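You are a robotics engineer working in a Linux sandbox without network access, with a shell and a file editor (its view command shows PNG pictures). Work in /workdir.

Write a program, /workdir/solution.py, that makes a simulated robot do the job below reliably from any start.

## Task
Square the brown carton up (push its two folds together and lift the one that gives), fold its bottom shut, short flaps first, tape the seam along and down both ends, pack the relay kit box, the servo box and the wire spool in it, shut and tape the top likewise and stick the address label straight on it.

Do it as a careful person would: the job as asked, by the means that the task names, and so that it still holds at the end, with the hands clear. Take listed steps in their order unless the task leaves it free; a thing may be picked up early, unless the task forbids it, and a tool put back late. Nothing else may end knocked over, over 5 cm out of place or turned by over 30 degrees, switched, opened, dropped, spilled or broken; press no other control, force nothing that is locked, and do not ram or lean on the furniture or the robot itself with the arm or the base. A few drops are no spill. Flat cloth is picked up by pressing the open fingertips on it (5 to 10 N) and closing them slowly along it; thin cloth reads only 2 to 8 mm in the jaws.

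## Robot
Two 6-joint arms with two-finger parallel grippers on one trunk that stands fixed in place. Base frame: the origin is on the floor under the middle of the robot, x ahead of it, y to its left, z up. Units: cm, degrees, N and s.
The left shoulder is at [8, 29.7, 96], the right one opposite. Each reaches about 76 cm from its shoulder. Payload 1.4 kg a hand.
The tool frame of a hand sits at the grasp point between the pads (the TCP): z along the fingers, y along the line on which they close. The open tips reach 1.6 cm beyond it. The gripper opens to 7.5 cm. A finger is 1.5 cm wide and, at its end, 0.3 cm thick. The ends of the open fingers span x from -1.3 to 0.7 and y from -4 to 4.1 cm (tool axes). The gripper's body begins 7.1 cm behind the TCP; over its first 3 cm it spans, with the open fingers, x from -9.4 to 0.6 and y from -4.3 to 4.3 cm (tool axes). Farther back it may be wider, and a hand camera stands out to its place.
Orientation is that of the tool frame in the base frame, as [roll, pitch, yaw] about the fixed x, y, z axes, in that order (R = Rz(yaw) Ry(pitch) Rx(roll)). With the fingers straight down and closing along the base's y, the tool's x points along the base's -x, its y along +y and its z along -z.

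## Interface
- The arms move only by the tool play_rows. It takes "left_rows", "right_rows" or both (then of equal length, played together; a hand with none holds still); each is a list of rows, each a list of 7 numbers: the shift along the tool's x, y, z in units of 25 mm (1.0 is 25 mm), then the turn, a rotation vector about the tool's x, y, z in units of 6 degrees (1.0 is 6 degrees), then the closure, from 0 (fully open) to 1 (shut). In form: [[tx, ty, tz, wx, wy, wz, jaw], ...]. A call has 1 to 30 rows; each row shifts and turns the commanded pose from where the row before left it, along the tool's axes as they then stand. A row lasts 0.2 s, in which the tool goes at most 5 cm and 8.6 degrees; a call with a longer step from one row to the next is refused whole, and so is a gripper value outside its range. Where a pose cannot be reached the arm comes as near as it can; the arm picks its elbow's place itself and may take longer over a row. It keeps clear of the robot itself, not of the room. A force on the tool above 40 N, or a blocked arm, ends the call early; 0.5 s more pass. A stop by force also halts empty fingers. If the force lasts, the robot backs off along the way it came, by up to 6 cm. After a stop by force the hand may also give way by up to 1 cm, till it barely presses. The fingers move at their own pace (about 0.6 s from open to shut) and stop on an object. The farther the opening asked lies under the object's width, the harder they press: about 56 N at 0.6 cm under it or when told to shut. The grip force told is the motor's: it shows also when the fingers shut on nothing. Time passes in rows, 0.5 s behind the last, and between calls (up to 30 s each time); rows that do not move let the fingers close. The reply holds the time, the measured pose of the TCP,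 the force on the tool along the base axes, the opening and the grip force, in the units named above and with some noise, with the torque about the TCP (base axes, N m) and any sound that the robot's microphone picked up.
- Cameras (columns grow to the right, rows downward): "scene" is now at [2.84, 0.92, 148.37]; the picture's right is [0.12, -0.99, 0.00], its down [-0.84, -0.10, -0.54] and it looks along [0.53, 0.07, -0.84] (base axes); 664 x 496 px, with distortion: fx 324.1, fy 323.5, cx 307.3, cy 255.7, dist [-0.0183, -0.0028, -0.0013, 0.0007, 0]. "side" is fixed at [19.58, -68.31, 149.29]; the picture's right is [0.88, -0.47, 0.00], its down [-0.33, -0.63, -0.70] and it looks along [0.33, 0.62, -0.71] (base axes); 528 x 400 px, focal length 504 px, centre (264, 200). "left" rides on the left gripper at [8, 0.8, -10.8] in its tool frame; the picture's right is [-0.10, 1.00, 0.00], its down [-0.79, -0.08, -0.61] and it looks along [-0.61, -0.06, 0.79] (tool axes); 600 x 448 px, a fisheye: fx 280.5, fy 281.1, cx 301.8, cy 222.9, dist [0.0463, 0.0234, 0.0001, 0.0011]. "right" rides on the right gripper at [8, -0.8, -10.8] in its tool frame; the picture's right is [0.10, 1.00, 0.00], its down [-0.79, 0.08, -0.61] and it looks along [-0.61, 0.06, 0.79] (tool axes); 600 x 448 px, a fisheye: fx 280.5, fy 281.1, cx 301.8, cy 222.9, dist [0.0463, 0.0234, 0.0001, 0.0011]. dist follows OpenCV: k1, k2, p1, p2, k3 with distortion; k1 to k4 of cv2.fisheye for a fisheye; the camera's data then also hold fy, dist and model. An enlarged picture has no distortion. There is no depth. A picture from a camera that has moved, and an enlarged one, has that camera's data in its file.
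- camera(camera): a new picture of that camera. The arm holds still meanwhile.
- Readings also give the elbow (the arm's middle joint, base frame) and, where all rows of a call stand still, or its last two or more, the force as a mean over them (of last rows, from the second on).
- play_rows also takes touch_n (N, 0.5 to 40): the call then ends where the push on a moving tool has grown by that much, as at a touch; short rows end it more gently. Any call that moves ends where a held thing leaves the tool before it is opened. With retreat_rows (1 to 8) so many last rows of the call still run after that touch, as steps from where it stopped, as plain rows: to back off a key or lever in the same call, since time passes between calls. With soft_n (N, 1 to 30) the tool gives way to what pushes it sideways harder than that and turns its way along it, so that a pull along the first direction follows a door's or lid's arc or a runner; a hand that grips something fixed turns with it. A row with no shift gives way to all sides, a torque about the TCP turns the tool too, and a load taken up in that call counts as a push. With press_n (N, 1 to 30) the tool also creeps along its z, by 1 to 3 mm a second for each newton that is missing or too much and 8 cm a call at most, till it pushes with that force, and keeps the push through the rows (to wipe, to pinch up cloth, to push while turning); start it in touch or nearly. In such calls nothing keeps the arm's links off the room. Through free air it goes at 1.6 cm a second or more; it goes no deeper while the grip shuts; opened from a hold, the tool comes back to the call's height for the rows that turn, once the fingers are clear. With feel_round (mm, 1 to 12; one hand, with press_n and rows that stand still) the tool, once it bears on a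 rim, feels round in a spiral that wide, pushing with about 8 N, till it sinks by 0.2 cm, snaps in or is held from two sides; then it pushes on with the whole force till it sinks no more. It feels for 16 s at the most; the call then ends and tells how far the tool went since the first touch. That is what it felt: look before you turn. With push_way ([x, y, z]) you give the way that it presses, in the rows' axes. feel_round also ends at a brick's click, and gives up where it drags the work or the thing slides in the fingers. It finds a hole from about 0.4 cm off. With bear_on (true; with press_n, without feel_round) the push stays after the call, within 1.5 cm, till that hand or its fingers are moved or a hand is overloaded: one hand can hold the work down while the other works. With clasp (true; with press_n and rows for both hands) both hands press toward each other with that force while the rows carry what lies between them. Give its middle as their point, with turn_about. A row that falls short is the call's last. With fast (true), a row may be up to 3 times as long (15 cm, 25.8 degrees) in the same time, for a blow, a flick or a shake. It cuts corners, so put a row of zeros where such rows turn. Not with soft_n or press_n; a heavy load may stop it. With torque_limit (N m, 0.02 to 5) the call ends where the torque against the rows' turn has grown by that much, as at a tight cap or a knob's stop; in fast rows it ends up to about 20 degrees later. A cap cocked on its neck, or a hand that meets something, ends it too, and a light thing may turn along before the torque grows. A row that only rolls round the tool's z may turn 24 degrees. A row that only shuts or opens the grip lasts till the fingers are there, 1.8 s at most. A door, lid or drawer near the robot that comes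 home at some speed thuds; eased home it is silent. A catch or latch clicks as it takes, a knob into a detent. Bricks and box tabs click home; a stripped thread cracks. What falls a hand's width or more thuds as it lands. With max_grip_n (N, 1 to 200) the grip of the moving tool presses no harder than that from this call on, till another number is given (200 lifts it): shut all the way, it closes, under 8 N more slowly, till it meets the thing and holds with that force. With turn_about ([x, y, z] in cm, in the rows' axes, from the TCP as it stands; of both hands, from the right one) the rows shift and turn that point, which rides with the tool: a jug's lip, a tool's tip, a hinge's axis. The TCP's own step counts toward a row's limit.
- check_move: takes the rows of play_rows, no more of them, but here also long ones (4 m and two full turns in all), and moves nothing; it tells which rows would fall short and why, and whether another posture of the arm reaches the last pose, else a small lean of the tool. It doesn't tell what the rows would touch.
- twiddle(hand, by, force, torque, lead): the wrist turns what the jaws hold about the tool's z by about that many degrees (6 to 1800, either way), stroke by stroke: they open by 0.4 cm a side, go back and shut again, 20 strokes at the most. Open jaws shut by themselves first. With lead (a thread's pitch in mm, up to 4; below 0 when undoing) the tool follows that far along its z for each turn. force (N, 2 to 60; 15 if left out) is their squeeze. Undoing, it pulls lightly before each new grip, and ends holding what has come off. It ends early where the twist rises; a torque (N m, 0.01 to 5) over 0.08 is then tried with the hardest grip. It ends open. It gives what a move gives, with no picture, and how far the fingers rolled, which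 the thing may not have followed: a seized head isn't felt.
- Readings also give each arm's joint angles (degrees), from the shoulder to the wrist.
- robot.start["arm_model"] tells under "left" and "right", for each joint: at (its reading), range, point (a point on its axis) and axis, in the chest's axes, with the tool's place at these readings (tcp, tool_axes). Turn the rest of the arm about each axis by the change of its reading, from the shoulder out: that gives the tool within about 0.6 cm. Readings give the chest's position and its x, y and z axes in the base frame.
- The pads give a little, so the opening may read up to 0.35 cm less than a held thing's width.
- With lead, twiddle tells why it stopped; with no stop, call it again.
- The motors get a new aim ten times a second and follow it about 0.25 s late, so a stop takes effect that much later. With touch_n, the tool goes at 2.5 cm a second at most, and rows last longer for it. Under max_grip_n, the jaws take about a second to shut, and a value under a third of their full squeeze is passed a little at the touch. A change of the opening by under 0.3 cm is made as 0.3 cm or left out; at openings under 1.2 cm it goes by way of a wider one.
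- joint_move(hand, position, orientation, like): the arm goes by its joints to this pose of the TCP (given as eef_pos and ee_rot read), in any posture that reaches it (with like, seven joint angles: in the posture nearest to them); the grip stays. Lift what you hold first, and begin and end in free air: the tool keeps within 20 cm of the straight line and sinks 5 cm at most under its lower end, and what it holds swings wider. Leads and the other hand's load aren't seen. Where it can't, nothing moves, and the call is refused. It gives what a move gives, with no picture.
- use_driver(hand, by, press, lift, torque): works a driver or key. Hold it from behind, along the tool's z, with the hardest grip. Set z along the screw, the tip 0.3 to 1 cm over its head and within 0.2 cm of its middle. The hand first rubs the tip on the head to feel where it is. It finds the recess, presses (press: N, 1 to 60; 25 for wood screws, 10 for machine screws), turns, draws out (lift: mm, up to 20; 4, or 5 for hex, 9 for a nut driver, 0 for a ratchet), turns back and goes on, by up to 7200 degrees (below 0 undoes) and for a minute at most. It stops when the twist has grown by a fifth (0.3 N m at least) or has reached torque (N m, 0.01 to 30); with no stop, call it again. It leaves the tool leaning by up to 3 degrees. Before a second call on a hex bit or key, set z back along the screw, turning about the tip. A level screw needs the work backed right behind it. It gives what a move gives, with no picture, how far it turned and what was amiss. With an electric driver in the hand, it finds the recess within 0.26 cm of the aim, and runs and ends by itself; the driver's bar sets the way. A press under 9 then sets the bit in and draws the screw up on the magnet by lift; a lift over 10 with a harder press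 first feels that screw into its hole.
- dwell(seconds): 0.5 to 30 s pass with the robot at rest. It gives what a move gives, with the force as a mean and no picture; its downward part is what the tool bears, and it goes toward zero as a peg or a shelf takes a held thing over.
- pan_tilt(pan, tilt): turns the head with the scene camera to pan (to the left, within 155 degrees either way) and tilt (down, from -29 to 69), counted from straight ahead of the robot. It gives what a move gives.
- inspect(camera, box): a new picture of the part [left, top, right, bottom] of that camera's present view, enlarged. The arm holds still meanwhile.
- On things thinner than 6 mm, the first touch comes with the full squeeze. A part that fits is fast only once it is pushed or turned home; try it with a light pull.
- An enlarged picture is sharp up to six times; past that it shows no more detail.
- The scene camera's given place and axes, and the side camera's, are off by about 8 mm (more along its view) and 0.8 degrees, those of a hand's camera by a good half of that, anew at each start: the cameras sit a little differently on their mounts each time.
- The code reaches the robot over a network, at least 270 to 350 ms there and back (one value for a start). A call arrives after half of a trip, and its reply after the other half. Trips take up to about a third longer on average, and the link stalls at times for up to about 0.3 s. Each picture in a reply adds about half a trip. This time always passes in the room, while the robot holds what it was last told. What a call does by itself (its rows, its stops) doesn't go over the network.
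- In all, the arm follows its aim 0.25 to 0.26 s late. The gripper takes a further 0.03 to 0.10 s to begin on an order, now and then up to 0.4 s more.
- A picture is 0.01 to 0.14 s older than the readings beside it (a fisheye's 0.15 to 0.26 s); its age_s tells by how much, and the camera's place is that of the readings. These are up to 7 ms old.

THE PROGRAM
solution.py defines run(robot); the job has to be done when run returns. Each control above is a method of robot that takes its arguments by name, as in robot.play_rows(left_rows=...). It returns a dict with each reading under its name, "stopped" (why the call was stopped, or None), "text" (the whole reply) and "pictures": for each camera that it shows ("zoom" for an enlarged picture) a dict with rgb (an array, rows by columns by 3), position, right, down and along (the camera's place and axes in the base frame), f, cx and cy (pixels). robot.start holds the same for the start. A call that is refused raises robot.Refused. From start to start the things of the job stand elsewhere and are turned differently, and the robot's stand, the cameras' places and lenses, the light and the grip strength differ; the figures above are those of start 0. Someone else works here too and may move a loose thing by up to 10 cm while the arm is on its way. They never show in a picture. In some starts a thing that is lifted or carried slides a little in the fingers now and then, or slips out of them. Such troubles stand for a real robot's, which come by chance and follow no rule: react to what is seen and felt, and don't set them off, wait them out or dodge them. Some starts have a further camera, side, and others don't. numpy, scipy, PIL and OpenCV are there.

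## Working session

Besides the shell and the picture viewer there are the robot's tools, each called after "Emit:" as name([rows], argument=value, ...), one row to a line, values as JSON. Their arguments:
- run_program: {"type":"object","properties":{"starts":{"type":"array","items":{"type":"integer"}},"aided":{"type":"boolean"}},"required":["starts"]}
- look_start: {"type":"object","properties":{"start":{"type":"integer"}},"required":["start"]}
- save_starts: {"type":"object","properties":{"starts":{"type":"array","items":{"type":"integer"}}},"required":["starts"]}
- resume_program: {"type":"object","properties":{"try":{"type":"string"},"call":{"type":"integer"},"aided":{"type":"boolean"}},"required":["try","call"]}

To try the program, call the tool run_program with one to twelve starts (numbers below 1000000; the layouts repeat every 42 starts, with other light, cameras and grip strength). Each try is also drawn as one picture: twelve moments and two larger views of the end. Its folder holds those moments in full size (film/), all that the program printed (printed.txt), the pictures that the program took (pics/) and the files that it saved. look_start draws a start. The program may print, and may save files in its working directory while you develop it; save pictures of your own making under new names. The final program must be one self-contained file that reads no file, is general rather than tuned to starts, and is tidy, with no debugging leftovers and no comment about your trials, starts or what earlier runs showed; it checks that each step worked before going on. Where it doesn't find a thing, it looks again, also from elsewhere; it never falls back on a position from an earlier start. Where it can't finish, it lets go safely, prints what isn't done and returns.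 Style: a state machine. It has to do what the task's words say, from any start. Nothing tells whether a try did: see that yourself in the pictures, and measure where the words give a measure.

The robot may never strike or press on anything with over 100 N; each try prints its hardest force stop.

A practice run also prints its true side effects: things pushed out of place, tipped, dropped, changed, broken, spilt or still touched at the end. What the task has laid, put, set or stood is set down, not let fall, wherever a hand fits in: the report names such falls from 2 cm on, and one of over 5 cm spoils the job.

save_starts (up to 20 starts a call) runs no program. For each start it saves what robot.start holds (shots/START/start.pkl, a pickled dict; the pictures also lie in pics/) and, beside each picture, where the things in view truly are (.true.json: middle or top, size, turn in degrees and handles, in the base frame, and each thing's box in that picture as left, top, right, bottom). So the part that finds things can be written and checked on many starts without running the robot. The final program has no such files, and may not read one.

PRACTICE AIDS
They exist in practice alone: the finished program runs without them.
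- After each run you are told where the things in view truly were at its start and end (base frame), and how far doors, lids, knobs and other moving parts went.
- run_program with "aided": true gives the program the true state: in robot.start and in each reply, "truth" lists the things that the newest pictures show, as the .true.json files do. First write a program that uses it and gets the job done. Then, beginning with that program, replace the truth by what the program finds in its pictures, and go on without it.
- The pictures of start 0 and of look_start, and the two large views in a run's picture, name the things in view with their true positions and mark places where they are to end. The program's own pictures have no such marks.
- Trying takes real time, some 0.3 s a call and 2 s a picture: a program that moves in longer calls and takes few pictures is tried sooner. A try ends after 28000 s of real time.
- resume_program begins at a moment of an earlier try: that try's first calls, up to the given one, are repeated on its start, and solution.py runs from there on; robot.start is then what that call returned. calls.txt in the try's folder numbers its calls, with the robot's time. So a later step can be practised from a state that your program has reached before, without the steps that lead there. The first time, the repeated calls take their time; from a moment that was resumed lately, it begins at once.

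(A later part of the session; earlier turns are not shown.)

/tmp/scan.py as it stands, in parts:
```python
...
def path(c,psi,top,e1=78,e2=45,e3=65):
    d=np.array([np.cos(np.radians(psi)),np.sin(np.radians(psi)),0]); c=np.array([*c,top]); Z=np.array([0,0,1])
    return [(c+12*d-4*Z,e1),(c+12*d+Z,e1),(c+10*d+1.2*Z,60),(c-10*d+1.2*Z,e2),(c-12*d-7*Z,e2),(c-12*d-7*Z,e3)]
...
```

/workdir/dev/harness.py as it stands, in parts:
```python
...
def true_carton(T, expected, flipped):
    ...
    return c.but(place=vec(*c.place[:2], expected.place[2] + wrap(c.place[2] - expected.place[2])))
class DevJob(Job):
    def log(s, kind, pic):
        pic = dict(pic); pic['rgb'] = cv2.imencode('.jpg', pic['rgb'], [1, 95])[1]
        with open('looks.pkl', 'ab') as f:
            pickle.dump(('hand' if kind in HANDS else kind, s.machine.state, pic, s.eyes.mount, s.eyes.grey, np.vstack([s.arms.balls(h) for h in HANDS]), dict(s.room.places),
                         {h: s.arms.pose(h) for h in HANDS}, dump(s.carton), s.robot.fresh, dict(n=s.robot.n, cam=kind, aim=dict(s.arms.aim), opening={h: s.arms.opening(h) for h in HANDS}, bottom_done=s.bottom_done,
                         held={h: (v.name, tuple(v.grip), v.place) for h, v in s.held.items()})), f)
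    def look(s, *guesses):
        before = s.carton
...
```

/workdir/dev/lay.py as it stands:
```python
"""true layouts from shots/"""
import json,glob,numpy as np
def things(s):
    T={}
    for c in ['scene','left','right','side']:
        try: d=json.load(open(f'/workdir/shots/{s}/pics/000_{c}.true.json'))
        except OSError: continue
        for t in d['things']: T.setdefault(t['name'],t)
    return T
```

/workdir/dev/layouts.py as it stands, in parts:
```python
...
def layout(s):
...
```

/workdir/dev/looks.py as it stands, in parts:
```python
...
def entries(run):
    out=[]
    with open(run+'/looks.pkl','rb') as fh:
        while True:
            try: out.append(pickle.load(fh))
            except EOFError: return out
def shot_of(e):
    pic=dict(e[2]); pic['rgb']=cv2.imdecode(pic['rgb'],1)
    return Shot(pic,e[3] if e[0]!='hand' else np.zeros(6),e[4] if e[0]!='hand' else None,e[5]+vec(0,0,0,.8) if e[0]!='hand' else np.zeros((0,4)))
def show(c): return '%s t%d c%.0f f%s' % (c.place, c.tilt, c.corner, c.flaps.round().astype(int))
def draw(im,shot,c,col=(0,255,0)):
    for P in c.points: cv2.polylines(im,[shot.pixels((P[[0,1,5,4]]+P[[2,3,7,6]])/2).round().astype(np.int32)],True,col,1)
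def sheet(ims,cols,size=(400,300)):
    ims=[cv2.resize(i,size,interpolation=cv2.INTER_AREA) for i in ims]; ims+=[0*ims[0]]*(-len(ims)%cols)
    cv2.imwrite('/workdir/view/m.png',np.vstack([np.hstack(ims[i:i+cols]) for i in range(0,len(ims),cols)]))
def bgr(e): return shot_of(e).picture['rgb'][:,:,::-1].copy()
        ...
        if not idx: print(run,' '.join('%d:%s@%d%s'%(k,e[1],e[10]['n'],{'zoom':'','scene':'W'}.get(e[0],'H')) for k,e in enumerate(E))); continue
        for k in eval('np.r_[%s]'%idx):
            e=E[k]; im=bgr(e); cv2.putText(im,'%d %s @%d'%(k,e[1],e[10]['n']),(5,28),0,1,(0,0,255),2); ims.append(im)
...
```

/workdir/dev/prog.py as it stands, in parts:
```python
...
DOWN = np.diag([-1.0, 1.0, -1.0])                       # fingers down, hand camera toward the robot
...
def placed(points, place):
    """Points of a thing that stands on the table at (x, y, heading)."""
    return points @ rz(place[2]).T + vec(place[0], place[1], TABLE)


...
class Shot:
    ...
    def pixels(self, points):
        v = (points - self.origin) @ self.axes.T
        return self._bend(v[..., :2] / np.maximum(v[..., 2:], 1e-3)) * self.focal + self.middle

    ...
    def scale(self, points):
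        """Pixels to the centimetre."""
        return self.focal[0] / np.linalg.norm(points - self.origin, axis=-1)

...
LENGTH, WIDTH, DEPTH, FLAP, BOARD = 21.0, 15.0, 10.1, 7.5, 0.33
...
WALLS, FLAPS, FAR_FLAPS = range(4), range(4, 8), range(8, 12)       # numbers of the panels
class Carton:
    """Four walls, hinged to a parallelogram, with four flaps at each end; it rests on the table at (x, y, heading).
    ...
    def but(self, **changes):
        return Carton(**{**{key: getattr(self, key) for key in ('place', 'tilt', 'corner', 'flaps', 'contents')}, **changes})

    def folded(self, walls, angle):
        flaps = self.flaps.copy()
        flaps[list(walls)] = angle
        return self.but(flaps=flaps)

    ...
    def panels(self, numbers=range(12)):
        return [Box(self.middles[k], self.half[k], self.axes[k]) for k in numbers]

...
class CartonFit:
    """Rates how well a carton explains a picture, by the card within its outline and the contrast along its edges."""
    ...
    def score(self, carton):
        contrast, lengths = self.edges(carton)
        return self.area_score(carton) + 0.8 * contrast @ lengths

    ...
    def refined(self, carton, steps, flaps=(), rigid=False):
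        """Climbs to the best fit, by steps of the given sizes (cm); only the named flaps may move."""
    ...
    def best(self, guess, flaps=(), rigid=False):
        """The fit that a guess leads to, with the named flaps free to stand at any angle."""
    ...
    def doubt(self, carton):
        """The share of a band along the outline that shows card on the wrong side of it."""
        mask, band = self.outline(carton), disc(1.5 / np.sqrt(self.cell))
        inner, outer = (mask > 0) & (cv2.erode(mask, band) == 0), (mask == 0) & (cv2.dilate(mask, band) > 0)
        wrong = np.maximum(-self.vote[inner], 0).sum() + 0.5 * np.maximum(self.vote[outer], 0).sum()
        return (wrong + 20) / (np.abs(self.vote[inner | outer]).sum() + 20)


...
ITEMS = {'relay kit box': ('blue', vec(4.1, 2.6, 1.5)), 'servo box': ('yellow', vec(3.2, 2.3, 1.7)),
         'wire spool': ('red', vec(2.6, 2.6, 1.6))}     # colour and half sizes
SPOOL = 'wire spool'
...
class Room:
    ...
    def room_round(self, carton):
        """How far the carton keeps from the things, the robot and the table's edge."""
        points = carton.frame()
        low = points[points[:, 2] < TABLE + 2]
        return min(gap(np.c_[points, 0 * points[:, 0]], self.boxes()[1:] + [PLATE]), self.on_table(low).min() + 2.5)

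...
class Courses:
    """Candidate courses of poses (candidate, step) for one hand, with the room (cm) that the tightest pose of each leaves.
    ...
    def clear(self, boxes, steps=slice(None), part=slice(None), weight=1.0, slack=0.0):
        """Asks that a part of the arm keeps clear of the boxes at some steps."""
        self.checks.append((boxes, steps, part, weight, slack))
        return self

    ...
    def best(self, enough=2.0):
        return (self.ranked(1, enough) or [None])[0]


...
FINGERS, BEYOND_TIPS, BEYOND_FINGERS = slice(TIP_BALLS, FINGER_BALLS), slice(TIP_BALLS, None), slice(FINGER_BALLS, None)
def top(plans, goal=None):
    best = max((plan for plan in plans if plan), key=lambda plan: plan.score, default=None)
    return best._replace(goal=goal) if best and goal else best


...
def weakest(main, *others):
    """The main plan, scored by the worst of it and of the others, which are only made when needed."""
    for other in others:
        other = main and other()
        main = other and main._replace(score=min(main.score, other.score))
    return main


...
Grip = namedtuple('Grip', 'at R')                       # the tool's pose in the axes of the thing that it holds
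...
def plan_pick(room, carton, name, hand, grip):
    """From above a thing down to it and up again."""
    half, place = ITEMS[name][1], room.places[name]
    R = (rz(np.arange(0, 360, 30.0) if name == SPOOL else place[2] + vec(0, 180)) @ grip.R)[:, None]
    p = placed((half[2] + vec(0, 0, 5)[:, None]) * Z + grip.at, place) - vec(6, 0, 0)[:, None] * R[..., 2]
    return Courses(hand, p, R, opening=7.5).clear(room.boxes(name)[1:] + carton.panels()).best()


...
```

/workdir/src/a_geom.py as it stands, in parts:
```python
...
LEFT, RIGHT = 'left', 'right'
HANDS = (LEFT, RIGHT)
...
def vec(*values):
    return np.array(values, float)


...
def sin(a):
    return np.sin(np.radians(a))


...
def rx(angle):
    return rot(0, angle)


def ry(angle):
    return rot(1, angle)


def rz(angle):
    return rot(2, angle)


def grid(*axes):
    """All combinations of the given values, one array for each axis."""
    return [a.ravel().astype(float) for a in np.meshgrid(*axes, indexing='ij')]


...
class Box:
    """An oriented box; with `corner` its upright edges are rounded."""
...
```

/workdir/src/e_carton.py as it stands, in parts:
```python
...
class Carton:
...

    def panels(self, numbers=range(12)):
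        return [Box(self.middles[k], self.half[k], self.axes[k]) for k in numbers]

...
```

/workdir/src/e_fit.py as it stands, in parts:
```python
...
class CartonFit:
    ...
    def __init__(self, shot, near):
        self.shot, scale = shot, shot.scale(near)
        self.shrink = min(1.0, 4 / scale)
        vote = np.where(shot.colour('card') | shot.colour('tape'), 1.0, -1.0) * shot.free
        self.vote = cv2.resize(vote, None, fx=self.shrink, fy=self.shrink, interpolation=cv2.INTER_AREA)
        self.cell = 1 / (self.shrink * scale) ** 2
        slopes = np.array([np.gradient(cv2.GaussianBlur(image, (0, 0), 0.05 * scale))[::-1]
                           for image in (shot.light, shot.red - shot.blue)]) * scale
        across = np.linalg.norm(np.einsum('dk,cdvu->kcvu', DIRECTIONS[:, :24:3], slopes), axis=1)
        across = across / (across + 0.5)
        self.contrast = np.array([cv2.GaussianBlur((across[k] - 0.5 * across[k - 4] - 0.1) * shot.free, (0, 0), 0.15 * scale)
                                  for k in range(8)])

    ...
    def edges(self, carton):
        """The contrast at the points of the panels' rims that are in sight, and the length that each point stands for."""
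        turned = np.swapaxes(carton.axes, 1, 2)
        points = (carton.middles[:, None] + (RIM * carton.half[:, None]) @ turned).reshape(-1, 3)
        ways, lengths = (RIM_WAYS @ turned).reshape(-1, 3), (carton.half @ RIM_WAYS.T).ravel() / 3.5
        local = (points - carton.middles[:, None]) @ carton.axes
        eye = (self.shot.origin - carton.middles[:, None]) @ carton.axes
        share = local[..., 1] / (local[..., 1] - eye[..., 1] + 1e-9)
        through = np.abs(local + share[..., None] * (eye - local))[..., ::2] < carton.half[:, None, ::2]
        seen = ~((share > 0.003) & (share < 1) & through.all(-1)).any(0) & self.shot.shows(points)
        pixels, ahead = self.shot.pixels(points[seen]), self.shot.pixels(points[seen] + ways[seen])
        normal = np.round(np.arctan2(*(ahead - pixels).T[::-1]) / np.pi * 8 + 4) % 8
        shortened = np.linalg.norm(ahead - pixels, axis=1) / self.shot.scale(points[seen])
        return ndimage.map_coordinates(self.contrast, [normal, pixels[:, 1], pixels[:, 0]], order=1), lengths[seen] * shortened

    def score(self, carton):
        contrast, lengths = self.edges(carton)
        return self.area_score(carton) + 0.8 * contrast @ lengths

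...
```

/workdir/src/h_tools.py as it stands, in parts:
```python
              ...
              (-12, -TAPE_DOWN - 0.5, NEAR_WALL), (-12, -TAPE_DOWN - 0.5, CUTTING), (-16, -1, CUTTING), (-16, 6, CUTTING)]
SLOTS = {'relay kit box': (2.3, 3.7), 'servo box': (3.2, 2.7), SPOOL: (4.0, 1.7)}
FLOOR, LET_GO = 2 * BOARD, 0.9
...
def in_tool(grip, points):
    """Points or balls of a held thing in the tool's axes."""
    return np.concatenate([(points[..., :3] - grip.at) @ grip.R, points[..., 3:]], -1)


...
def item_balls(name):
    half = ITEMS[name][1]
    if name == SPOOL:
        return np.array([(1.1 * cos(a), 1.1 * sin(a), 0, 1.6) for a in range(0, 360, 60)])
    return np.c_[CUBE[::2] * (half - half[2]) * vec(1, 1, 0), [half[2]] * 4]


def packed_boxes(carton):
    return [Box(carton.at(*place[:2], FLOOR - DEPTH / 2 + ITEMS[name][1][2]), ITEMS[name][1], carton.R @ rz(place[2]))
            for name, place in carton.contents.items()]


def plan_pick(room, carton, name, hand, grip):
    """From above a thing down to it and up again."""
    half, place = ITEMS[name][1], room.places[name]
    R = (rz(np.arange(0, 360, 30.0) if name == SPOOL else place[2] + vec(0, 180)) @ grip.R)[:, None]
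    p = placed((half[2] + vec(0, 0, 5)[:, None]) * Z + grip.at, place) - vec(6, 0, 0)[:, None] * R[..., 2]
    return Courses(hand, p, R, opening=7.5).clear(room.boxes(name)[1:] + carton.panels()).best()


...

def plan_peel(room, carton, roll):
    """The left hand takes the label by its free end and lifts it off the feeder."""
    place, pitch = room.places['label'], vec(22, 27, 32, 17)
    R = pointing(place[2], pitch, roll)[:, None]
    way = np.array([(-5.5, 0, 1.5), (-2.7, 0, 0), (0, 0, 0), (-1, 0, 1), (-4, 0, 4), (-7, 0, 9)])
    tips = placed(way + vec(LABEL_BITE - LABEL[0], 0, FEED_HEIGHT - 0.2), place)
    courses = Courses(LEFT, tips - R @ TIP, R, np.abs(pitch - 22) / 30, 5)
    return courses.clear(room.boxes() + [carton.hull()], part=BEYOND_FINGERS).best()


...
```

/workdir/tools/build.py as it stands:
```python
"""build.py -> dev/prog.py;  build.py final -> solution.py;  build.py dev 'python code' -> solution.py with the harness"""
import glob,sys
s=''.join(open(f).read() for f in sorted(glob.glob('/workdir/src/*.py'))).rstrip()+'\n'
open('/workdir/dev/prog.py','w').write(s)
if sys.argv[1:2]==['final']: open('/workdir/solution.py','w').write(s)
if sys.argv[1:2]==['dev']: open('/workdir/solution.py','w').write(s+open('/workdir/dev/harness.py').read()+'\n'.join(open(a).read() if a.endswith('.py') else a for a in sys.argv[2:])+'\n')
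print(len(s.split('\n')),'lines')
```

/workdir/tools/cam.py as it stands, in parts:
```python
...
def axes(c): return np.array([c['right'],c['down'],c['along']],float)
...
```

View /workdir/view/m.png

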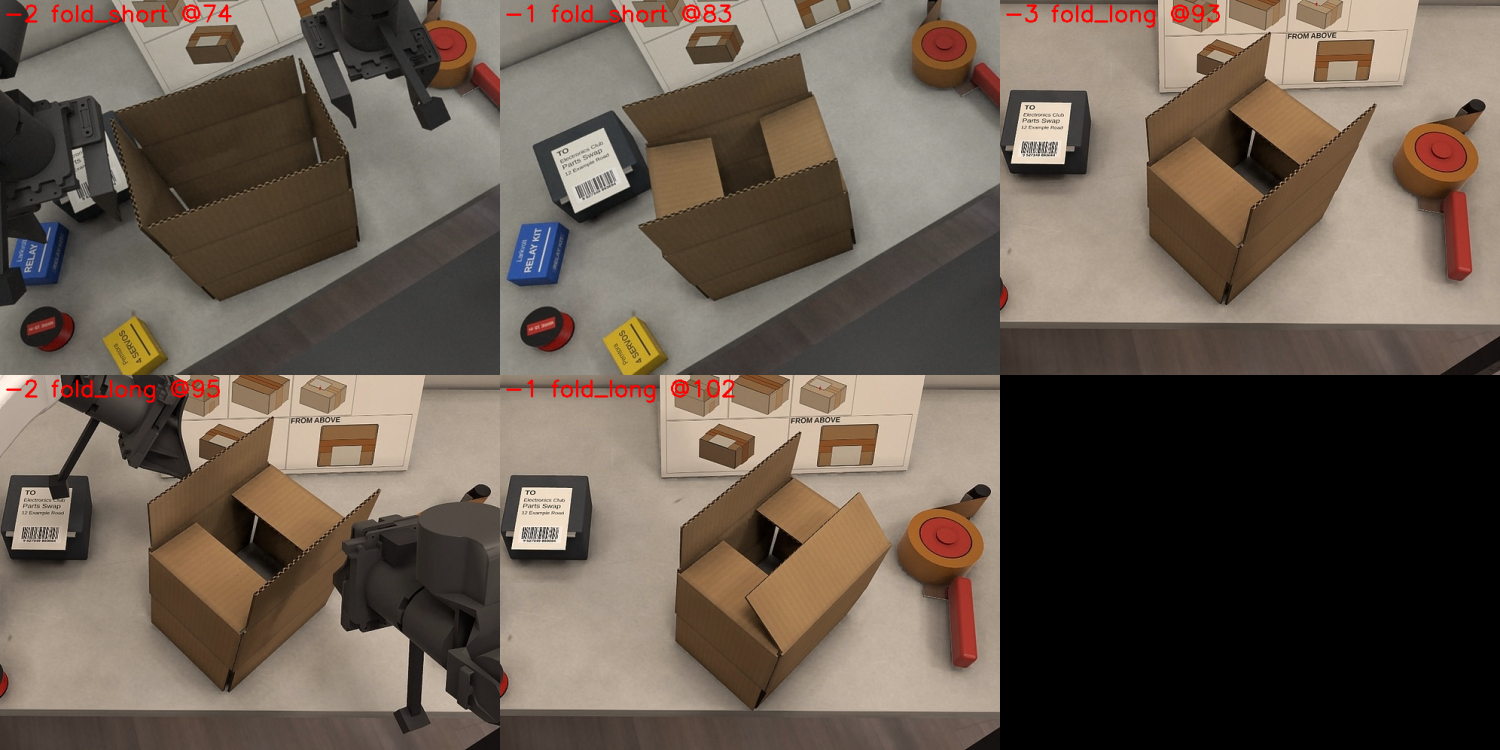

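```bash
cd /workdir; cat > /tmp/t1.py <<'EOF'
import sys; sys.path[:0]=['/workdir/dev']
from looks import *
E=entries('/workdir/runs/054_start11'); e=E[-1]; sh=shot_of(e); g=Carton(*e[8]); print(show(g))
fit=CartonFit(sh,g.centre); c=fit.best(g,WALLS); print(show(c),fit.score(c),fit.doubt(c))
c2=fit.refined(c.folded([1],101),(0.8,.3,.12),WALLS); print(show(c2),fit.score(c2),fit.doubt(c2))
for cc in (c,c2):
  print([(a,round(fit.score(cc.folded([1],a)),1)) for a in range(-20,130,8)])
ims=[]
for cc in (c,c2):
    im=bgr(e); draw(im,sh,cc); ims.append(im)
ims.append(cv2.cvtColor((127+127*fit.vote).astype(np.uint8),cv2.COLOR_GRAY2BGR)); ims.append(cv2.cvtColor(np.clip(100+250*fit.contrast.max(0),0,255).astype(np.uint8),cv2.COLOR_GRAY2BGR))
sheet(ims,2,(664,496))
EOF
python3 /tmp/t1.py
```

```text
[ 37.6  -5.7 -98.6] t0 c91 f[ 0 90  4 90  0  0  0  0]
[  37.7   -5.7 -100.1] t0 c87 f[  2   5   3 101   0   0   0   0] 689.5849798197823 0.08815035377529504
[  37.7   -5.7 -100.1] t0 c87 f[  2 101   3 101   0   0   0   0] 687.0349076725281 0.08538414837661024
[(-20, 633.4), (-12, 648.2), (-4, 665.4), (4, 684.6), (12, 684.6), (20, 682.4), (28, 682.2), (36, 682.4), (44, 680.4), (52, 680.3), (60, 681.0), (68, 683.2), (76, 684.8), (84, 685.7), (92, 686.3), (100, 687.0), (108, 685.1), (116, 682.8), (124, 682.2)]
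[(-20, 633.4), (-12, 648.2), (-4, 665.4), (4, 684.6), (12, 684.6), (20, 682.4), (28, 682.2), (36, 682.4), (44, 680.4), (52, 680.3), (60, 681.0), (68, 683.2), (76, 684.8), (84, 685.7), (92, 686.3), (100, 687.0), (108, 685.1), (116, 682.8), (124, 682.2)]
```

View /workdir/view/m.png

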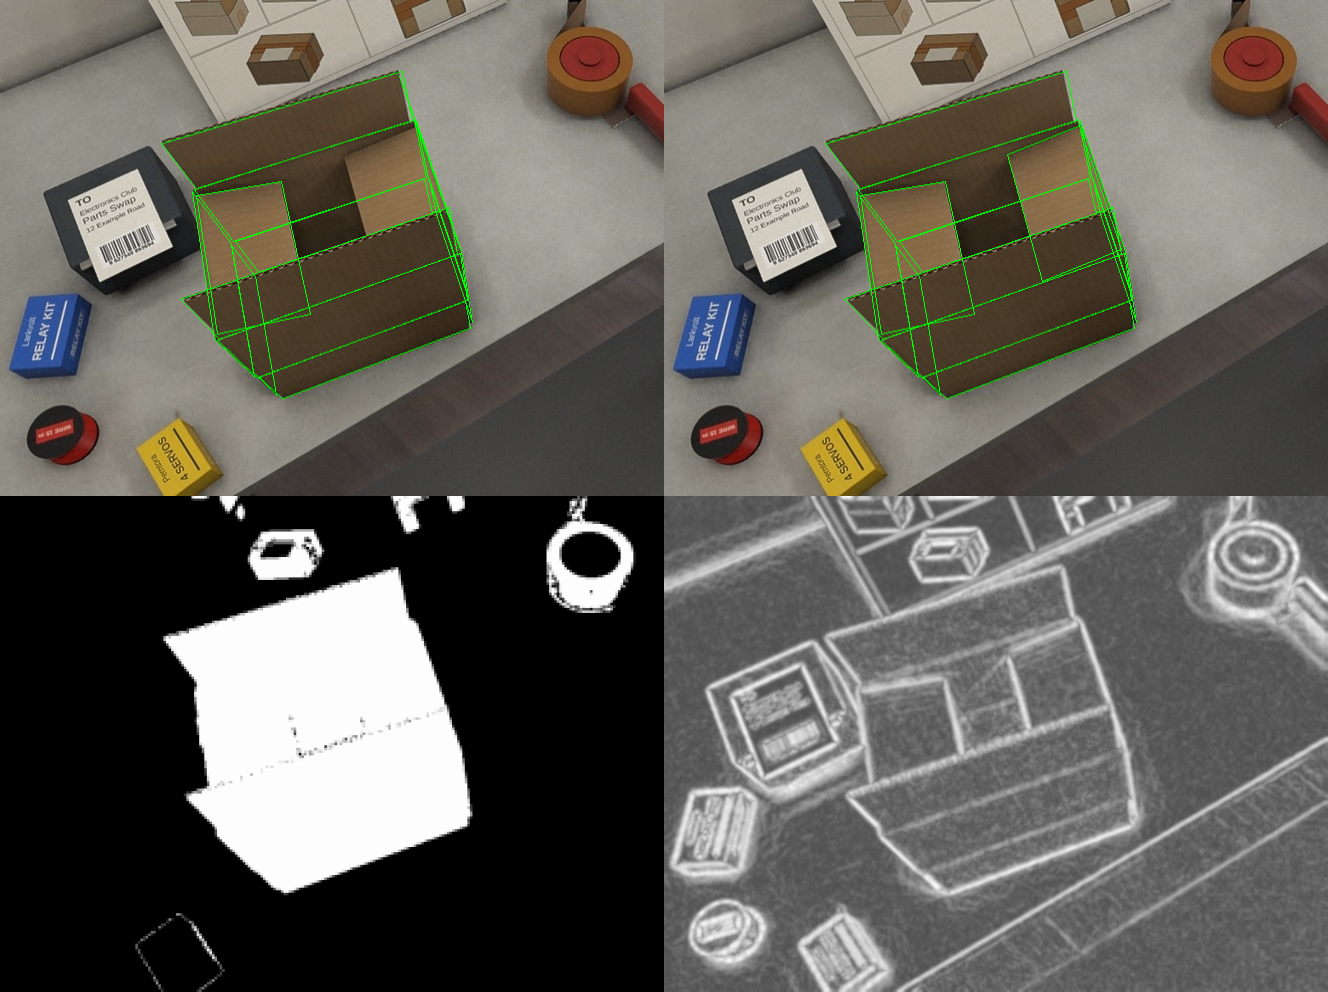

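```bash
cd /workdir; python3 - <<'EOF'
p='/workdir/src/e_fit.py'; s=open(p).read()
old=s[s.index("        pixels, ahead = self.shot.pixels(points[seen])"):s.index("    def score(self")]
new='''        pixels = self.shot.pixels(points[seen])
        ways = (self.shot.pixels(points[seen] + ways[seen]) - pixels) @ (1, 1j) / self.scale + 1e-9
        lengths, ways, spots = lengths[seen] * np.abs(ways), ways / np.abs(ways), pixels @ (1, 1j) / self.scale
        apart = (spots - spots[:, None]) / ways[:, None]
        common = np.clip((lengths + lengths[:, None]) / 2 - np.abs(apart.real), 0, np.minimum(lengths, lengths[:, None]))
        common *= np.maximum(1 - (apart.imag / 0.7) ** 2, 0) * np.maximum(1 - 10 * (ways / ways[:, None]).imag ** 2, 0)
        normal = np.round(np.angle(ways) / np.pi * 8 + 4) % 8
        return ndimage.map_coordinates(self.contrast, [normal, pixels[:, 1], pixels[:, 0]], order=1), lengths ** 2 / common.sum(1)

'''
s=s.replace(old,new).replace('''"""The contrast at the points of the panels' rims that are in sight, and the length that each point stands for."""''','''"""The contrast at the points of the panels' rims that are in sight, and the length that each point stands for.

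        Rims that fall together in the picture share their length."""''')
s=s.replace("self.shot, scale = shot, shot.scale(near)\n","self.shot = shot\n        self.scale = scale = shot.scale(near)\n")
s=s.replace("0.8 * contrast @ lengths","1.5 * contrast @ lengths")
open(p,'w').write(s)
EOF
python3 tools/build.py; python3 /tmp/t1.py; cat dev/t_fit.py; cat > dev/t_fit2.py <<'EOF'
import sys,time; sys.path[:0]=['/workdir/dev']
from looks import *
exec(open('/workdir/dev/harness.py').read().split('class DevJob')[0])
for run in sys.argv[1:]:
    run,_,idx=run.partition(':'); E=entries('/workdir/runs/'+run.replace('_','_start'))
    for k in (eval('np.r_[%s]'%idx) if idx else range(len(E))):
        e=E[k]
        if e[0]!='zoom' or not e[8]: continue
        sh=shot_of(e); g=Carton(*e[8]); t0=time.time(); fit=CartonFit(sh,g.centre); c=fit.best(g,() if g.tilt else WALLS)
        t=true_carton(e[9],c,e[10]['bottom_done'])
        print(k,e[1],show(c)[:-9],'d%.2f'%fit.doubt(c),'%.1fs'%(time.time()-t0),'| T',t and show(t)[:-9])
EOF
python3 dev/t_fit2.py 054_11 054_0
```

```text
2052 lines
[ 37.6  -5.7 -98.6] t0 c91 f[ 0 90  4 90  0  0  0  0]
[  37.7   -5.7 -100.1] t0 c88 f[  2 102   2 103   0   0   0   0] 716.7916587359956 0.09733594826128177
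[  37.7   -5.7 -100.1] t0 c88 f[  2 102   2 103   0   0   0   0] 716.7916587359956 0.09733594826128177
[(-20, 651.8), (-12, 667.0), (-4, 683.1), (4, 702.7), (12, 706.7), (20, 705.3), (28, 705.0), (36, 704.9), (44, 704.0), (52, 704.1), (60, 705.1), (68, 708.5), (76, 711.9), (84, 711.9), (92, 712.2), (100, 716.3), (108, 713.9), (116, 708.4), (124, 706.9)]
[(-20, 651.8), (-12, 667.0), (-4, 683.1), (4, 702.7), (12, 706.7), (20, 705.3), (28, 705.0), (36, 704.9), (44, 704.0), (52, 704.1), (60, 705.1), (68, 708.5), (76, 711.9), (84, 711.9), (92, 712.2), (100, 716.3), (108, 713.9), (116, 708.4), (124, 706.9)]
import sys,time; sys.path[:0]=['/workdir/dev']
from looks import *
ims=[]
for r in sys.argv[1].split(','):
    E=entries('runs/'+r)
    for k,e in enumerate(E):
        if e[0]!='carton' or (len(sys.argv)>2 and k not in eval(sys.argv[2])): continue
        shot=shot_of(e); exp=Carton(*e[8]); t0=time.time()
        f=CartonFit(shot,exp.centre); c=f.best(exp,range(4) if exp.tilt==0 else ())
        t=e[9] and Carton(*e[9])
        print(r[-7:],k,show(c),'d%.2f %.1fs'%(f.doubt(c),time.time()-t0),'|',t and (c.place-t.place,round(c.corner-t.corner),(c.flaps-t.flaps)[:4].round(), round(f.score(c)-f.score(t))))
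        im=shot.picture['rgb'][:,:,::-1].copy(); draw(im,shot,c); cv2.putText(im,'%d'%k,(5,28),0,1,(0,0,255),2); ims.append(im)
sheet(ims[:20],4)
4 square_up [ 44.5 -16.3 -90.2] t90 c2 f[0 0 0 0 d0.07 1.1s | T None
5 square_up [ 44.6 -16.1 -90.2] t90 c2 f[0 0 0 0 d0.07 1.3s | T [ 44.5 -16.  -90. ] t90 c2 f[0 0 0 0
6 square_up [ 44.8 -11.1 -90.8] t90 c63 f[0 0 0 0 d0.10 0.8s | T None
7 stand_up [ 44.8 -11.2 -91.1] t90 c63 f[0 0 0 0 d0.09 0.6s | T None
8 stand_up [ 44.9 -11.2 -91.1] t90 c63 f[0 0 0 0 d0.10 0.8s | T [ 44.8 -11.  -90.8] t90 c63 f[0 0 0 0
9 stand_up [ 37.1  -5.6 -95.6] t0 c58 f[0 1 2 0 d0.10 4.1s | T None
10 true_up [ 37.3  -5.4 -96.2] t0 c59 f[ 0 -1  3  2  0  d0.09 4.0s | T None
11 true_up [ 37.3  -5.5 -96.2] t0 c59 f[-1 -1 21  2  0  d0.07 4.3s | T [ 37.   -5.1 -96. ] t0 c59 f[0 0 1 0
12 true_up [ 37.6  -5.6 -98.6] t0 c91 f[-1 -1  3  1  0  d0.08 3.6s | T None
13 fold_short [ 37.6  -5.7 -98.6] t0 c91 f[-1  2  2 -1  0  d0.09 3.3s | T None
14 fold_short [ 37.6  -5.7 -98.6] t0 c91 f[-1  2  2 -1  0  d0.10 2.9s | T [ 37.4  -5.4 -98.9] t0 c92 f[ 1 -1  2 -1  1 
15 fold_short [  37.7   -5.7 -100.1] t0 c88 f[  2 102   2 103   0   0 d0.10 2.7s | T None
4 square_up [ 45.7  -8.3 -67.8] t90 c2 f[0 0 0 0 d0.05 1.1s | T None
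5 square_up [ 45.7  -8.3 -67.8] t90 c2 f[0 0 0 0 d0.05 0.6s | T [ 45.8  -8.  -67.9] t90 c2 f[0 0 0 0
7 square_up [ 44.4  -3.6 -68.7] t90 c70 f[0 0 0 0 d0.06 0.8s | T None
8 stand_up [ 44.4  -3.6 -68.7] t90 c70 f[0 0 0 0 d0.06 0.6s | T None
9 stand_up [ 44.4  -3.6 -68.7] t90 c70 f[0 0 0 0 d0.06 0.9s | T [ 44.3  -3.5 -68.6] t90 c70 f[0 0 0 0
10 stand_up [ 41.9  -2.1 -76.9] t0 c68 f[ 0 -1 -4  2  0  d0.09 4.0s | T None
11 true_up [ 41.9  -2.2 -76.9] t0 c67 f[ 0  0 -4  1  0  d0.09 4.4s | T None
12 true_up [ 42.   -2.2 -76.9] t0 c68 f[-1 33 -2  2  0  d0.08 4.1s | T [ 41.7  -2.1 -77.2] t0 c68 f[ 0  0 -4  0  1 
13 true_up [ 42.3  -1.5 -89.7] t0 c92 f[ 0 -1 -4  2  0  d0.08 4.5s | T None
14 fold_short [ 42.3  -1.5 -89.1] t0 c92 f[ 0 -1 -4  3  0  d0.08 3.3s | T None
15 fold_short [ 42.3  -1.5 -89.1] t0 c92 f[ 0 -1 -4  3  0  d0.09 3.0s | T [ 42.2  -1.3 -89.5] t0 c92 f[ 0 -1 -4  1  1 
16 fold_short [ 42.3  -1.3 -89.1] t0 c90 f[ 1 94 -4 94  0  d0.09 2.3s | T None
17 fold_long [ 42.3  -1.3 -89.1] t0 c90 f[ 1 93 -4 94  0  d0.09 1.9s | T None
18 fold_long [ 42.3  -1.3 -89.1] t0 c90 f[  1 101  -4  25   0   0 d0.09 2.6s | T [ 42.2  -1.1 -89.7] t0 c90 f[ 0 91 -4 95  1 
19 fold_long [ 45.7 -11.9 -47.6] t0 c90 f[ 2 91 -4 95  0  d0.09 4.1s | T None
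20 fold_long [ 45.7 -11.9 -47.6] t0 c90 f[ 1 91 -3 95  0  d0.10 4.2s | T [ 45.6 -11.8 -47.5] t0 c90 f[ 1 91 -4 95  1 
21 fold_long [ 43.1 -15.2 -44.6] t0 c89 f[53 90  0 94  0  d0.12 4.5s | T None
```

```bash
cd /workdir; cat > /tmp/t2.py <<'EOF'
import sys,time; sys.path[:0]=['/workdir/dev']
from layouts import *
far=Carton(vec(40,-120,0))
for n in range(42):
    r,flat=layout(n); print(n,end=' ')
    for name in ITEMS:
        pl=r.places[name]; s=''
        for lean in range(-40,41,10):
            g=Grip((ITEMS[name][1][2]-.5)*Z,ry(lean)@DOWN)
            a=[plan_pick(r,far,name,h,g) for h in HANDS]
            s+='L' if a[0] and a[0].score>.6 else 'R' if a[1] and a[1].score>.6 else 'l' if a[0] else '.'
        print('%4d%4d r%2d %s |'%(pl[0],pl[1],np.hypot(pl[0]-6,pl[1]-30),s),end='')
    print()
g=Grip(0*Z,ry(20)@DOWN); print(g.R[:,0],g.R[:,2])
EOF
python3 /tmp/t2.py
```

```text
0   44  27 r38 LLLLL.... |  62  29 r56 LL....... |  33  23 r28 LLLLLLLLL |
1   48  17 r43 ll..lLLLL |  38  17 r35 LLLLLLL.. |  33   4 r37 LLLLLLLLL |
2   45  27 r39 LLLLLL... |  40   9 r40 LLLLLLLLL |  53  16 r49 LLLLLLLll |
3   53  25 r47 LLLLLLLLL |  43  26 r37 LLLLLLL.. |  65  20 r60 L........ |
4   44  20 r39 LLL...... |  42  31 r36 LLLLLLL.. |  29  36 r24 LLLLLLLLL |
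5   52   6 r52 LLL...... |  38  14 r35 LLLLLLRRR |  55  21 r50 LLLLLLLL. |
6   35   9 r36 LLLLLLLLL |  33  20 r29 LLLLLLl.. |  49  29 r43 LLLLLL... |
7   53  24 r47 .llLL.... |  39   9 r38 LLLLLLR.. |  29  13 r28 LLLLLLLLL |
8   46  14 r43 LLLLLLl.. |  53  24 r47 .LLLLLL.. |  38  12 r36 LLLLLLLLL |
9    7  47 r17 ....l.... |  21  30 r15 ....LLLLL |  21  45 r22 llLLLLLLl |
10   44  36 r39 LLLLLLL.. |  36  17 r32 LLLLLLL.. |  47  18 r42 LLLl..... |
11   50  24 r44 LLLl..... |  30  17 r27 ...LLLL.. |  39  26 r33 LLLLLLL.. |
12   42   8 r42 LLLLLLLLL |  52  24 r46 LLLLL.... |  41  27 r36 LLLLLLLLL |
13   41   7 r41 LL....... |  33  30 r27 LLLLLLLLL |  28   5 r33 LLLLLLLLR |
14   40   9 r40 LLLLLLRR. |  48  25 r42 LLLL..... |  35  28 r29 LLLLLLLLL |
15   50  29 r44 ..LLLL... |  37  36 r31 LLLLLLLl. |  26  24 r21 LLLLLLLLL |
16   42  15 r39 LLLLLLLLL |  54  30 r48 ..LLLL... |  41  31 r35 LLLLLLLL. |
17   47  17 r43 Ll.lLLLLL |  37  36 r32 LLLLLLLLL |  54  30 r48 LLLLLLLL. |
18   36  11 r35 LLLLLLLLl |  26  13 r26 lLLLLLL.. |  48  29 r42 LLLLLL... |
19   45  22 r39 LLLL..... |  31  15 r29 .LLLLLLl. |  35  25 r30 LLLLLLL.. |
20   27  20 r23 ...Ll.... |  30  10 r31 ..LLLLl.. |  21   8 r26 ....LLLl. |
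21   47  -8 r56 LLRRRRR.. |  64  -5 r67 ......... |  56   0 r58 LL......R |
22   35  17 r31 RRlLLLLLL |  27  16 r25 LLLLLLLLL |  40  29 r34 LLLLLLLL. |
23   41  21 r36 LLLLLLLL. |  25   7 r30 .Ll.LLLLl |  27  26 r21 RLLLLLLLL |
24   55   9 r53 l........ |  41   9 r40 LLLLLLR.. |  37  18 r33 LLLLLLLLL |
25   51  13 r48 ......... |  35  14 r33 lLLLLLLLL |  40  26 r34 LLLLLLLL. |
26   46  16 r42 LLLLL.... |  34   1 r40 LLLLLLl.. |  36   9 r37 LLLLLLLR. |
27   18  44 r19 ......... |  25  34 r20 lLLLLLLLL |  32  47 r31 LLLLlLLlL |
28   34  34 r28 LLLLLLLll |  24  19 r21 LLLLLLLLL |  58  17 r53 LLL..lll. |
29   42  11 r40 LLLLLLLLL |  39  28 r33 LLLLLLL.. |  31   9 r33 LLLLLLLLL |
30   30  24 r25 R.LLLLLLL |  39   6 r40 LLLLLl... |  45  26 r39 LLLLLLLLL |
31   46  28 r40 LLLLLL... |  56  21 r51 Ll....... |  55  13 r51 LlllLLLLl |
32   42  28 r36 LLLLLLLl. |  40  15 r36 LLLLLLLLL |  50  27 r44 LLLLLLLLL |
33   38  24 r32 LLLLLLLL. |  46  11 r44 LLl...... |  34  11 r34 LLLLLLLLL |
34   50  13 r47 Ll....... |  34  10 r34 LLLLLLLRR |  58  24 r52 LLL...ll. |
35   46   8 r45 LLLLLLL.. |  33  10 r33 .lLLLLLR. |  35  20 r31 LLLLLLLLL |
36   46  28 r40 LLLLLLL.. |  43  15 r40 LLLLLLLLL |  54  13 r51 LLLlLLLLL |
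37   43   6 r44 LLLLLLL.. |  42  18 r38 LLLLLLL.. |  53   7 r51 LLLlLLLll |
38   40  12 r38 RLLLLLLL. |  37  29 r31 LLLLLLL.. |  29  18 r25 LLLLLLLLL |
39   45  21 r40 llLllLLll |  30  21 r25 ...LLLLL. |  33   6 r35 LLLLLLLLL |
40   34  21 r29 .lll..... |  33  32 r27 LLLLLLL.. |  21  30 r15 ....lLL.. |
41   38   7 r39 LLLLLLRRR |  34  32 r28 lLLLLLLLL |  47  17 r42 LLLLLLLLL |
[-0.94  0.    0.34] [-0.34  0.   -0.94]
```

```bash
cd /workdir; python3 - <<'EOF'
p='/workdir/src/h_tools.py'; s=open(p).read()
old=s[s.index("def plan_pick("):s.index("def plan_peel(")]
new='''def item_grip(name, lean, spin=0, off=0.0):
    return Grip(rz(spin) @ vec(-off, 0, ITEMS[name][1][2] - 0.3), rz(spin) @ ry(lean) @ DOWN)


def grip_width(name, grip):
    return 2 * np.abs(grip.R[:, 1]) @ ITEMS[name][1]


def plan_pick(room, carton, name, hand, grip, place=None, tilts=(0, -10, 10)):
    """From above a thing down to it and up again; a hand that is a little tilted rights the thing as it grips."""
    place = room.places[name] if place is None else place
    yaw, tilt = grid(range(0, 360, 15) if name == SPOOL else place[2] + vec(0, 180), tilts)
    R = (rz(yaw) @ grip.R @ rx(tilt))[:, None]
    p = placed((ITEMS[name][1][2] + vec(0, 0, 5)[:, None]) * Z, place) + (rz(yaw) @ grip.at)[:, None] - vec(5, 0, 0)[:, None] * R[..., 2]
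    boxes = room.boxes(name) + carton.panels()
    courses = Courses(hand, p, R, np.abs(tilt) / 15, 7.5)
    return courses.clear(boxes[1:], weight=1.5).clear(boxes[:1], part=BEYOND_FINGERS).best()


def plan_put(room, carton, name, hand, grip):
    """From above the carton down to a free slot on its floor; the goal is that slot.

    The hand leans back, so that its camera passes the flaps, and tilts off the wall, which its finger may nudge."""
    half = ITEMS[name][1]
    end, side, tilt, nod, drop = grid((1, -1), (1, -1), (5, 10, 15), (0, 7, 14), (0, 0.6, 1.1))
    x, y = end * SLOTS[name][0], side * SLOTS[name][1]
    turned = carton.R @ rx(side * tilt) @ rz(90 + 90 * end) @ ry(nod)
    low = vec(DEPTH + FLAP + 2, 15, 12, 9, 5, FLOOR) + drop[:, None] * vec(0, 0, 0, 0, 0, 1) - DEPTH / 2
    local = np.stack([x[:, None] + end[:, None] * vec(0.8, 0.8, 0.8, 0.5, 0, 0), y[:, None] * vec(0.3, 0.3, 0.3, 0.4, 1, 1),
                      low + (np.abs(turned[:, 2]) @ half)[:, None]], -1)
    courses = Courses(hand, carton.centre + local @ carton.R.T + (turned @ grip.at)[:, None], (turned @ grip.R)[:, None],
                      nod / 40 + drop / 4 + tilt / 100, 2 * half[1] + LET_GO, in_tool(grip, item_balls(name)))
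    courses.clear(carton.panels(range(8)), slice(4)).clear(carton.panels([1, 3, 5, 7]), slice(4, 6), slack=1)
    courses.clear(carton.panels([0, 2, 4, 6]), slice(4, 6), slack=2.2)
    plan = courses.clear(packed_boxes(carton), [5], weight=2).clear(room.boxes(name)[1:]).best(1.5)
    return plan and plan._replace(goal=vec(x[plan.number], y[plan.number], 0))


def plan_item(room, carton, name):
    """The pick whose grip suits the putting down best; the goal is that grip."""
    plans = []
    for hand in HANDS:
        for lean in (25, 20, 15, 10, 5, 0):
            grip = item_grip(name, lean, 0, SLOTS[SPOOL][0] - SLOTS[name][0])
            plans.append(top([weakest(plan_pick(room, carton, name, hand, grip), lambda: plan_put(room, carton, name, hand, grip))], grip))
    return top(plans)


'''
s=s.replace(old,new).replace("SLOTS = {'relay kit box': (2.3, 3.7), 'servo box': (3.2, 2.7), SPOOL: (4.0, 1.7)}","SLOTS = {'relay kit box': (1.8, 4.1), 'servo box': (3.2, 4.3), SPOOL: (3.6, 3.8)}")
open(p,'w').write(s)
EOF
python3 tools/build.py; cat > dev/t_pack.py <<'EOF'
import sys,time; sys.path[:0]=['/workdir/dev']
from layouts import *
r,flat=layout(11)
for n in ITEMS: r.places.pop(n)
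up=Carton(vec(46,-14,-43),flaps=[0]*4+[90]*4)
for pl in ((38,-6,-92),(38,0,-120),(34,-2,-120),(36,2,-135),(40,-4,-135),(36,-4,-150),(34,0,-90),(30,4,-135),(34,10,-120),(32,4,-105)):
    c=up.but(place=vec(*pl)); print(pl,round(r.room_round(c),1),end=': '); t=time.time()
    for n in ITEMS:
        ps=[(plan_put(r,c,n,LEFT,item_grip(n,lean,0,3.6-SLOTS[n][0])),lean) for lean in (0,5,10,15,20,25)]
        if not any(p for p,_ in ps): print(n[:5],None,end=' | '); continue
        q=top(p for p,_ in ps); c=c.but(contents={**c.contents,n:q.goal}); k=np.unravel_index(q.number,(2,2,3,3,3))
        print(n[:2],' '.join('%.1f'%p.score if p else ' - ' for p,_ in ps),q.goal[:2],'t%d n%d d%d'%k[2:],end=' | ')
    print('%.1fs'%(time.time()-t))
EOF
python3 dev/t_pack.py
```

```text
2065 lines
(38, -6, -92) 6.2: re 0.7  -   -   -   -   -  [-1.8  4.1] t2 n0 d0 | servo None | wire  None | 0.1s
(38, 0, -120) 3.0: re 0.8 0.7 0.9 0.7 0.9 0.4 [-1.8  4.1] t2 n1 d0 | se  -  -0.0 0.3 0.5 0.7 0.6 [ 3.2 -4.3] t0 n0 d0 | wire  None | 0.5s
(34, -2, -120) -1.0: re 0.8 0.7 0.9 0.7 0.9 0.6 [1.8 4.1] t2 n1 d0 | se 0.4 0.3 0.5 0.6 0.7 0.7 [ 3.2 -4.3] t1 n0 d0 | wire  None | 0.6s
(36, 2, -135) 0.1: re 0.8 0.7 0.9 0.5 0.7 0.2 [-1.8  4.1] t2 n1 d0 | se  -  -0.1 -0.0 0.3 0.4  -  [-3.2 -4.3] t0 n0 d0 | wi  -   -  -0.3 0.1 0.1  -  [ 3.6 -3.8] t0 n0 d0 | 0.5s
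(40, -4, -135) 4.1: re 0.8 0.7 0.9 0.5 0.7 0.1 [-1.8  4.1] t2 n1 d0 | servo None | wire  None | 0.4s
(36, -4, -150) -0.1: re 0.8 0.7 0.9 0.7 0.9 0.4 [1.8 4.1] t2 n1 d0 | se  -   -  -0.4 -0.2 0.1 0.4 [-3.2 -4.3] t0 n0 d0 | wire  None | 0.6s
(34, 0, -90) 3.2: re 0.8 0.3  -   -   -   -  [-1.8  4.1] t1 n0 d0 | se 0.1  -   -   -   -   -  [-3.2 -4.3] t0 n0 d0 | wire  None | 0.2s
(30, 4, -135) -5.9: re 0.8 0.7 0.9 0.5 0.7 0.0 [-1.8  4.1] t2 n1 d0 | se 0.8 0.3 0.5 0.6 0.7  -  [-3.2 -4.3] t0 n0 d0 | wi 0.7 0.2 0.4 0.5 0.6  -  [ 3.6 -3.8] t0 n0 d0 | 0.9s
(34, 10, -120) -1.0: re 0.8 0.7 0.9 0.6 0.8 0.2 [1.8 4.1] t2 n1 d0 | se 0.8 0.3 0.5 0.6 0.7 -0.1 [ 3.2 -4.3] t0 n0 d0 | wi 0.7 0.2 0.4 0.5 0.1  -  [-3.6 -3.8] t0 n0 d0 | 0.9s
(32, 4, -105) -1.2: re 0.8 0.3 0.5 0.6 0.7 0.7 [-1.8  4.1] t1 n0 d0 | se 0.8 0.3 0.4 0.5 0.6 0.7 [-3.2 -4.3] t0 n0 d0 | wi 0.2 0.4 0.5 0.6 0.7 0.5 [ 3.6 -3.8] t1 n0 d0 | 0.7s
```

```bash
cd /workdir; python3 - <<'EOF'
p='/workdir/src/h_tools.py'; s=open(p).read()
old=s[s.index("    end, side, tilt, nod, drop = grid"):s.index("    plan = courses.clear(packed_boxes")]
new='''    end, side, entry, tilt, nod, drop = (a[:, None] for a in grid((1, -1), (1, -1), (-16, -8, 0, 8, 16), (0, 7, 14), (0, 7, 14), (0, 0.6, 1.1)))
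    x, y = end * SLOTS[name][0], side * SLOTS[name][1]
    slant = entry + (side * tilt - entry) * vec(0, 0.2, 0.4, 0.7, 1, 1)
    turned = carton.R @ rx(slant) @ rz(90 + 90 * end) @ ry(nod)
    low = vec(DEPTH + FLAP + 2, 15, 12, 9, 5, FLOOR) + drop * vec(0, 0, 0, 0, 0, 1) - DEPTH / 2
    local = np.stack([x + end * vec(0.8, 0.8, 0.8, 0.5, 0, 0), y * vec(0, 0, 0, 0.1, 1, 1) + sin(slant) * vec(4, 4, 6, 6, 0, 0),
                      low + np.abs(turned[..., 2, :]) @ half], -1)
    cost = nod / 40 + drop / 4 + np.abs(tilt - 12) / 30 + np.abs(entry - side * tilt) / 200
    courses = Courses(hand, carton.centre + local @ carton.R.T + turned @ grip.at, turned @ grip.R,
                      cost[:, 0], 2 * half[1] + LET_GO, in_tool(grip, item_balls(name)))
    courses.clear(carton.panels(range(8), 6), slice(4)).clear(carton.panels([1, 3, 5, 7], 6), slice(4, 6), slack=1.2)
    courses.clear(carton.panels([0, 2, 4, 6], 6), slice(4, 6), slack=2.4)
'''
s=s.replace(old,new).replace("vec(x[plan.number], y[plan.number], 0)","np.r_[x[plan.number], y[plan.number], 0]")
open(p,'w').write(s)
p='/workdir/src/e_carton.py'; s=open(p).read()
s=s.replace('''    def panels(self, numbers=range(12)):
        return [Box(self.middles[k], self.half[k], self.axes[k]) for k in numbers]''','''    def panels(self, numbers=range(12), padding=0.0):
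        """Boxes for the panels, padded on the outside."""
        return [Box(self.middles[k] + padding / 2 * self.axes[k, :, 1], self.half[k] + padding / 2 * Y, self.axes[k]) for k in numbers]''')
open(p,'w').write(s)
EOF
python3 tools/build.py; sed -i 's/(2,2,3,3,3)/(2,2,5,3,3,3)/; s/t%d n%d d%d/e%d t%d n%d d%d/' dev/t_pack.py; python3 dev/t_pack.py
```

```text
2068 lines
(38, -6, -92) 6.2: relay None | servo None | wire  None | 0.1s
(38, 0, -120) 3.0: re 0.8 0.7 0.9 0.8 0.9 0.6 [1.8 4.1] e2 t2 n0 d0 | se 0.3 0.4 0.4 0.5 0.5 0.5 [ 3.2 -4.3] e2 t1 n0 d0 | wi 0.3 0.3 0.1 0.6  -   -  [-3.6 -3.8] e3 t1 n0 d1 | 1.9s
(34, -2, -120) -1.0: re 0.8 0.7 0.9 0.8 0.9 0.6 [1.8 4.1] e2 t2 n0 d0 | se 0.5 0.5 0.4 0.5 0.5 0.6 [ 3.2 -4.3] e1 t2 n0 d0 | wi 0.1 0.3 -0.2 0.4  -   -  [-3.6 -3.8] e3 t2 n0 d0 | 1.8s
(36, 2, -135) 0.1: re 0.8 0.7 0.9 0.8 0.8 0.3 [-1.8  4.1] e4 t2 n1 d0 | se 0.3 0.3 0.4 0.5 0.5 -0.0 [ 3.2 -4.3] e2 t2 n0 d0 | wi 0.4 0.3 0.6 0.6 0.7 -0.0 [-3.6 -3.8] e2 t1 n0 d0 | 2.0s
(40, -4, -135) 4.1: re 0.8 0.7 0.9 0.8 0.8 0.3 [1.8 4.1] e4 t2 n1 d0 | se 0.2 0.2 0.3 0.5 0.4 -0.1 [-3.2 -4.3] e3 t1 n0 d0 | wi 0.3 0.3 0.5 0.6 0.6 -0.1 [ 3.6 -3.8] e3 t1 n0 d0 | 0.9s
(36, -4, -150) -0.1: re 0.8 0.7 0.9 0.8 0.9 0.5 [-1.8  4.1] e2 t2 n0 d0 | se 0.3 0.3 0.4 0.5 0.5 0.5 [-3.2 -4.3] e2 t1 n0 d0 | wi 0.3 0.3 0.2 0.6 -0.0  -  [ 3.6 -3.8] e3 t1 n0 d1 | 1.7s
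(34, 0, -90) 3.2: re -0.2 0.6 -0.3  -   -   -  [-1.8  4.1] e4 t2 n1 d2 | se -0.2 -0.8 -0.2  -   -   -  [-3.2 -4.3] e3 t1 n0 d2 | wire  None | 0.3s
(30, 4, -135) -5.9: re 0.8 0.7 0.9 0.8 0.8 0.2 [-1.8  4.1] e4 t2 n1 d0 | se 0.3 0.3 0.4 0.5 0.6  -  [-3.2 -4.3] e2 t2 n0 d0 | wi 0.4 0.3 0.6 0.6 0.7  -  [ 3.6 -3.8] e2 t1 n0 d0 | 2.1s
(34, 10, -120) -1.0: re 0.8 0.7 0.9 0.8 0.8 0.4 [-1.8  4.1] e4 t2 n1 d0 | se 0.3 0.3 0.4 0.6 0.5 0.2 [ 3.2 -4.3] e1 t1 n0 d0 | wi 0.4 0.3 0.6 0.6 0.3  -  [-3.6 -3.8] e2 t1 n0 d1 | 2.2s
(32, 4, -105) -1.2: re 0.8 0.6 0.5 0.6 0.6 0.8 [-1.8  4.1] e4 t2 n2 d1 | se 0.3 0.4 0.5 0.6 0.7 0.8 [ 3.2 -4.3] e0 t2 n0 d0 | wi -0.4 -0.0 -0.2  -   -   -  [-3.6 -3.8] e2 t1 n1 d2 | 1.6s
```

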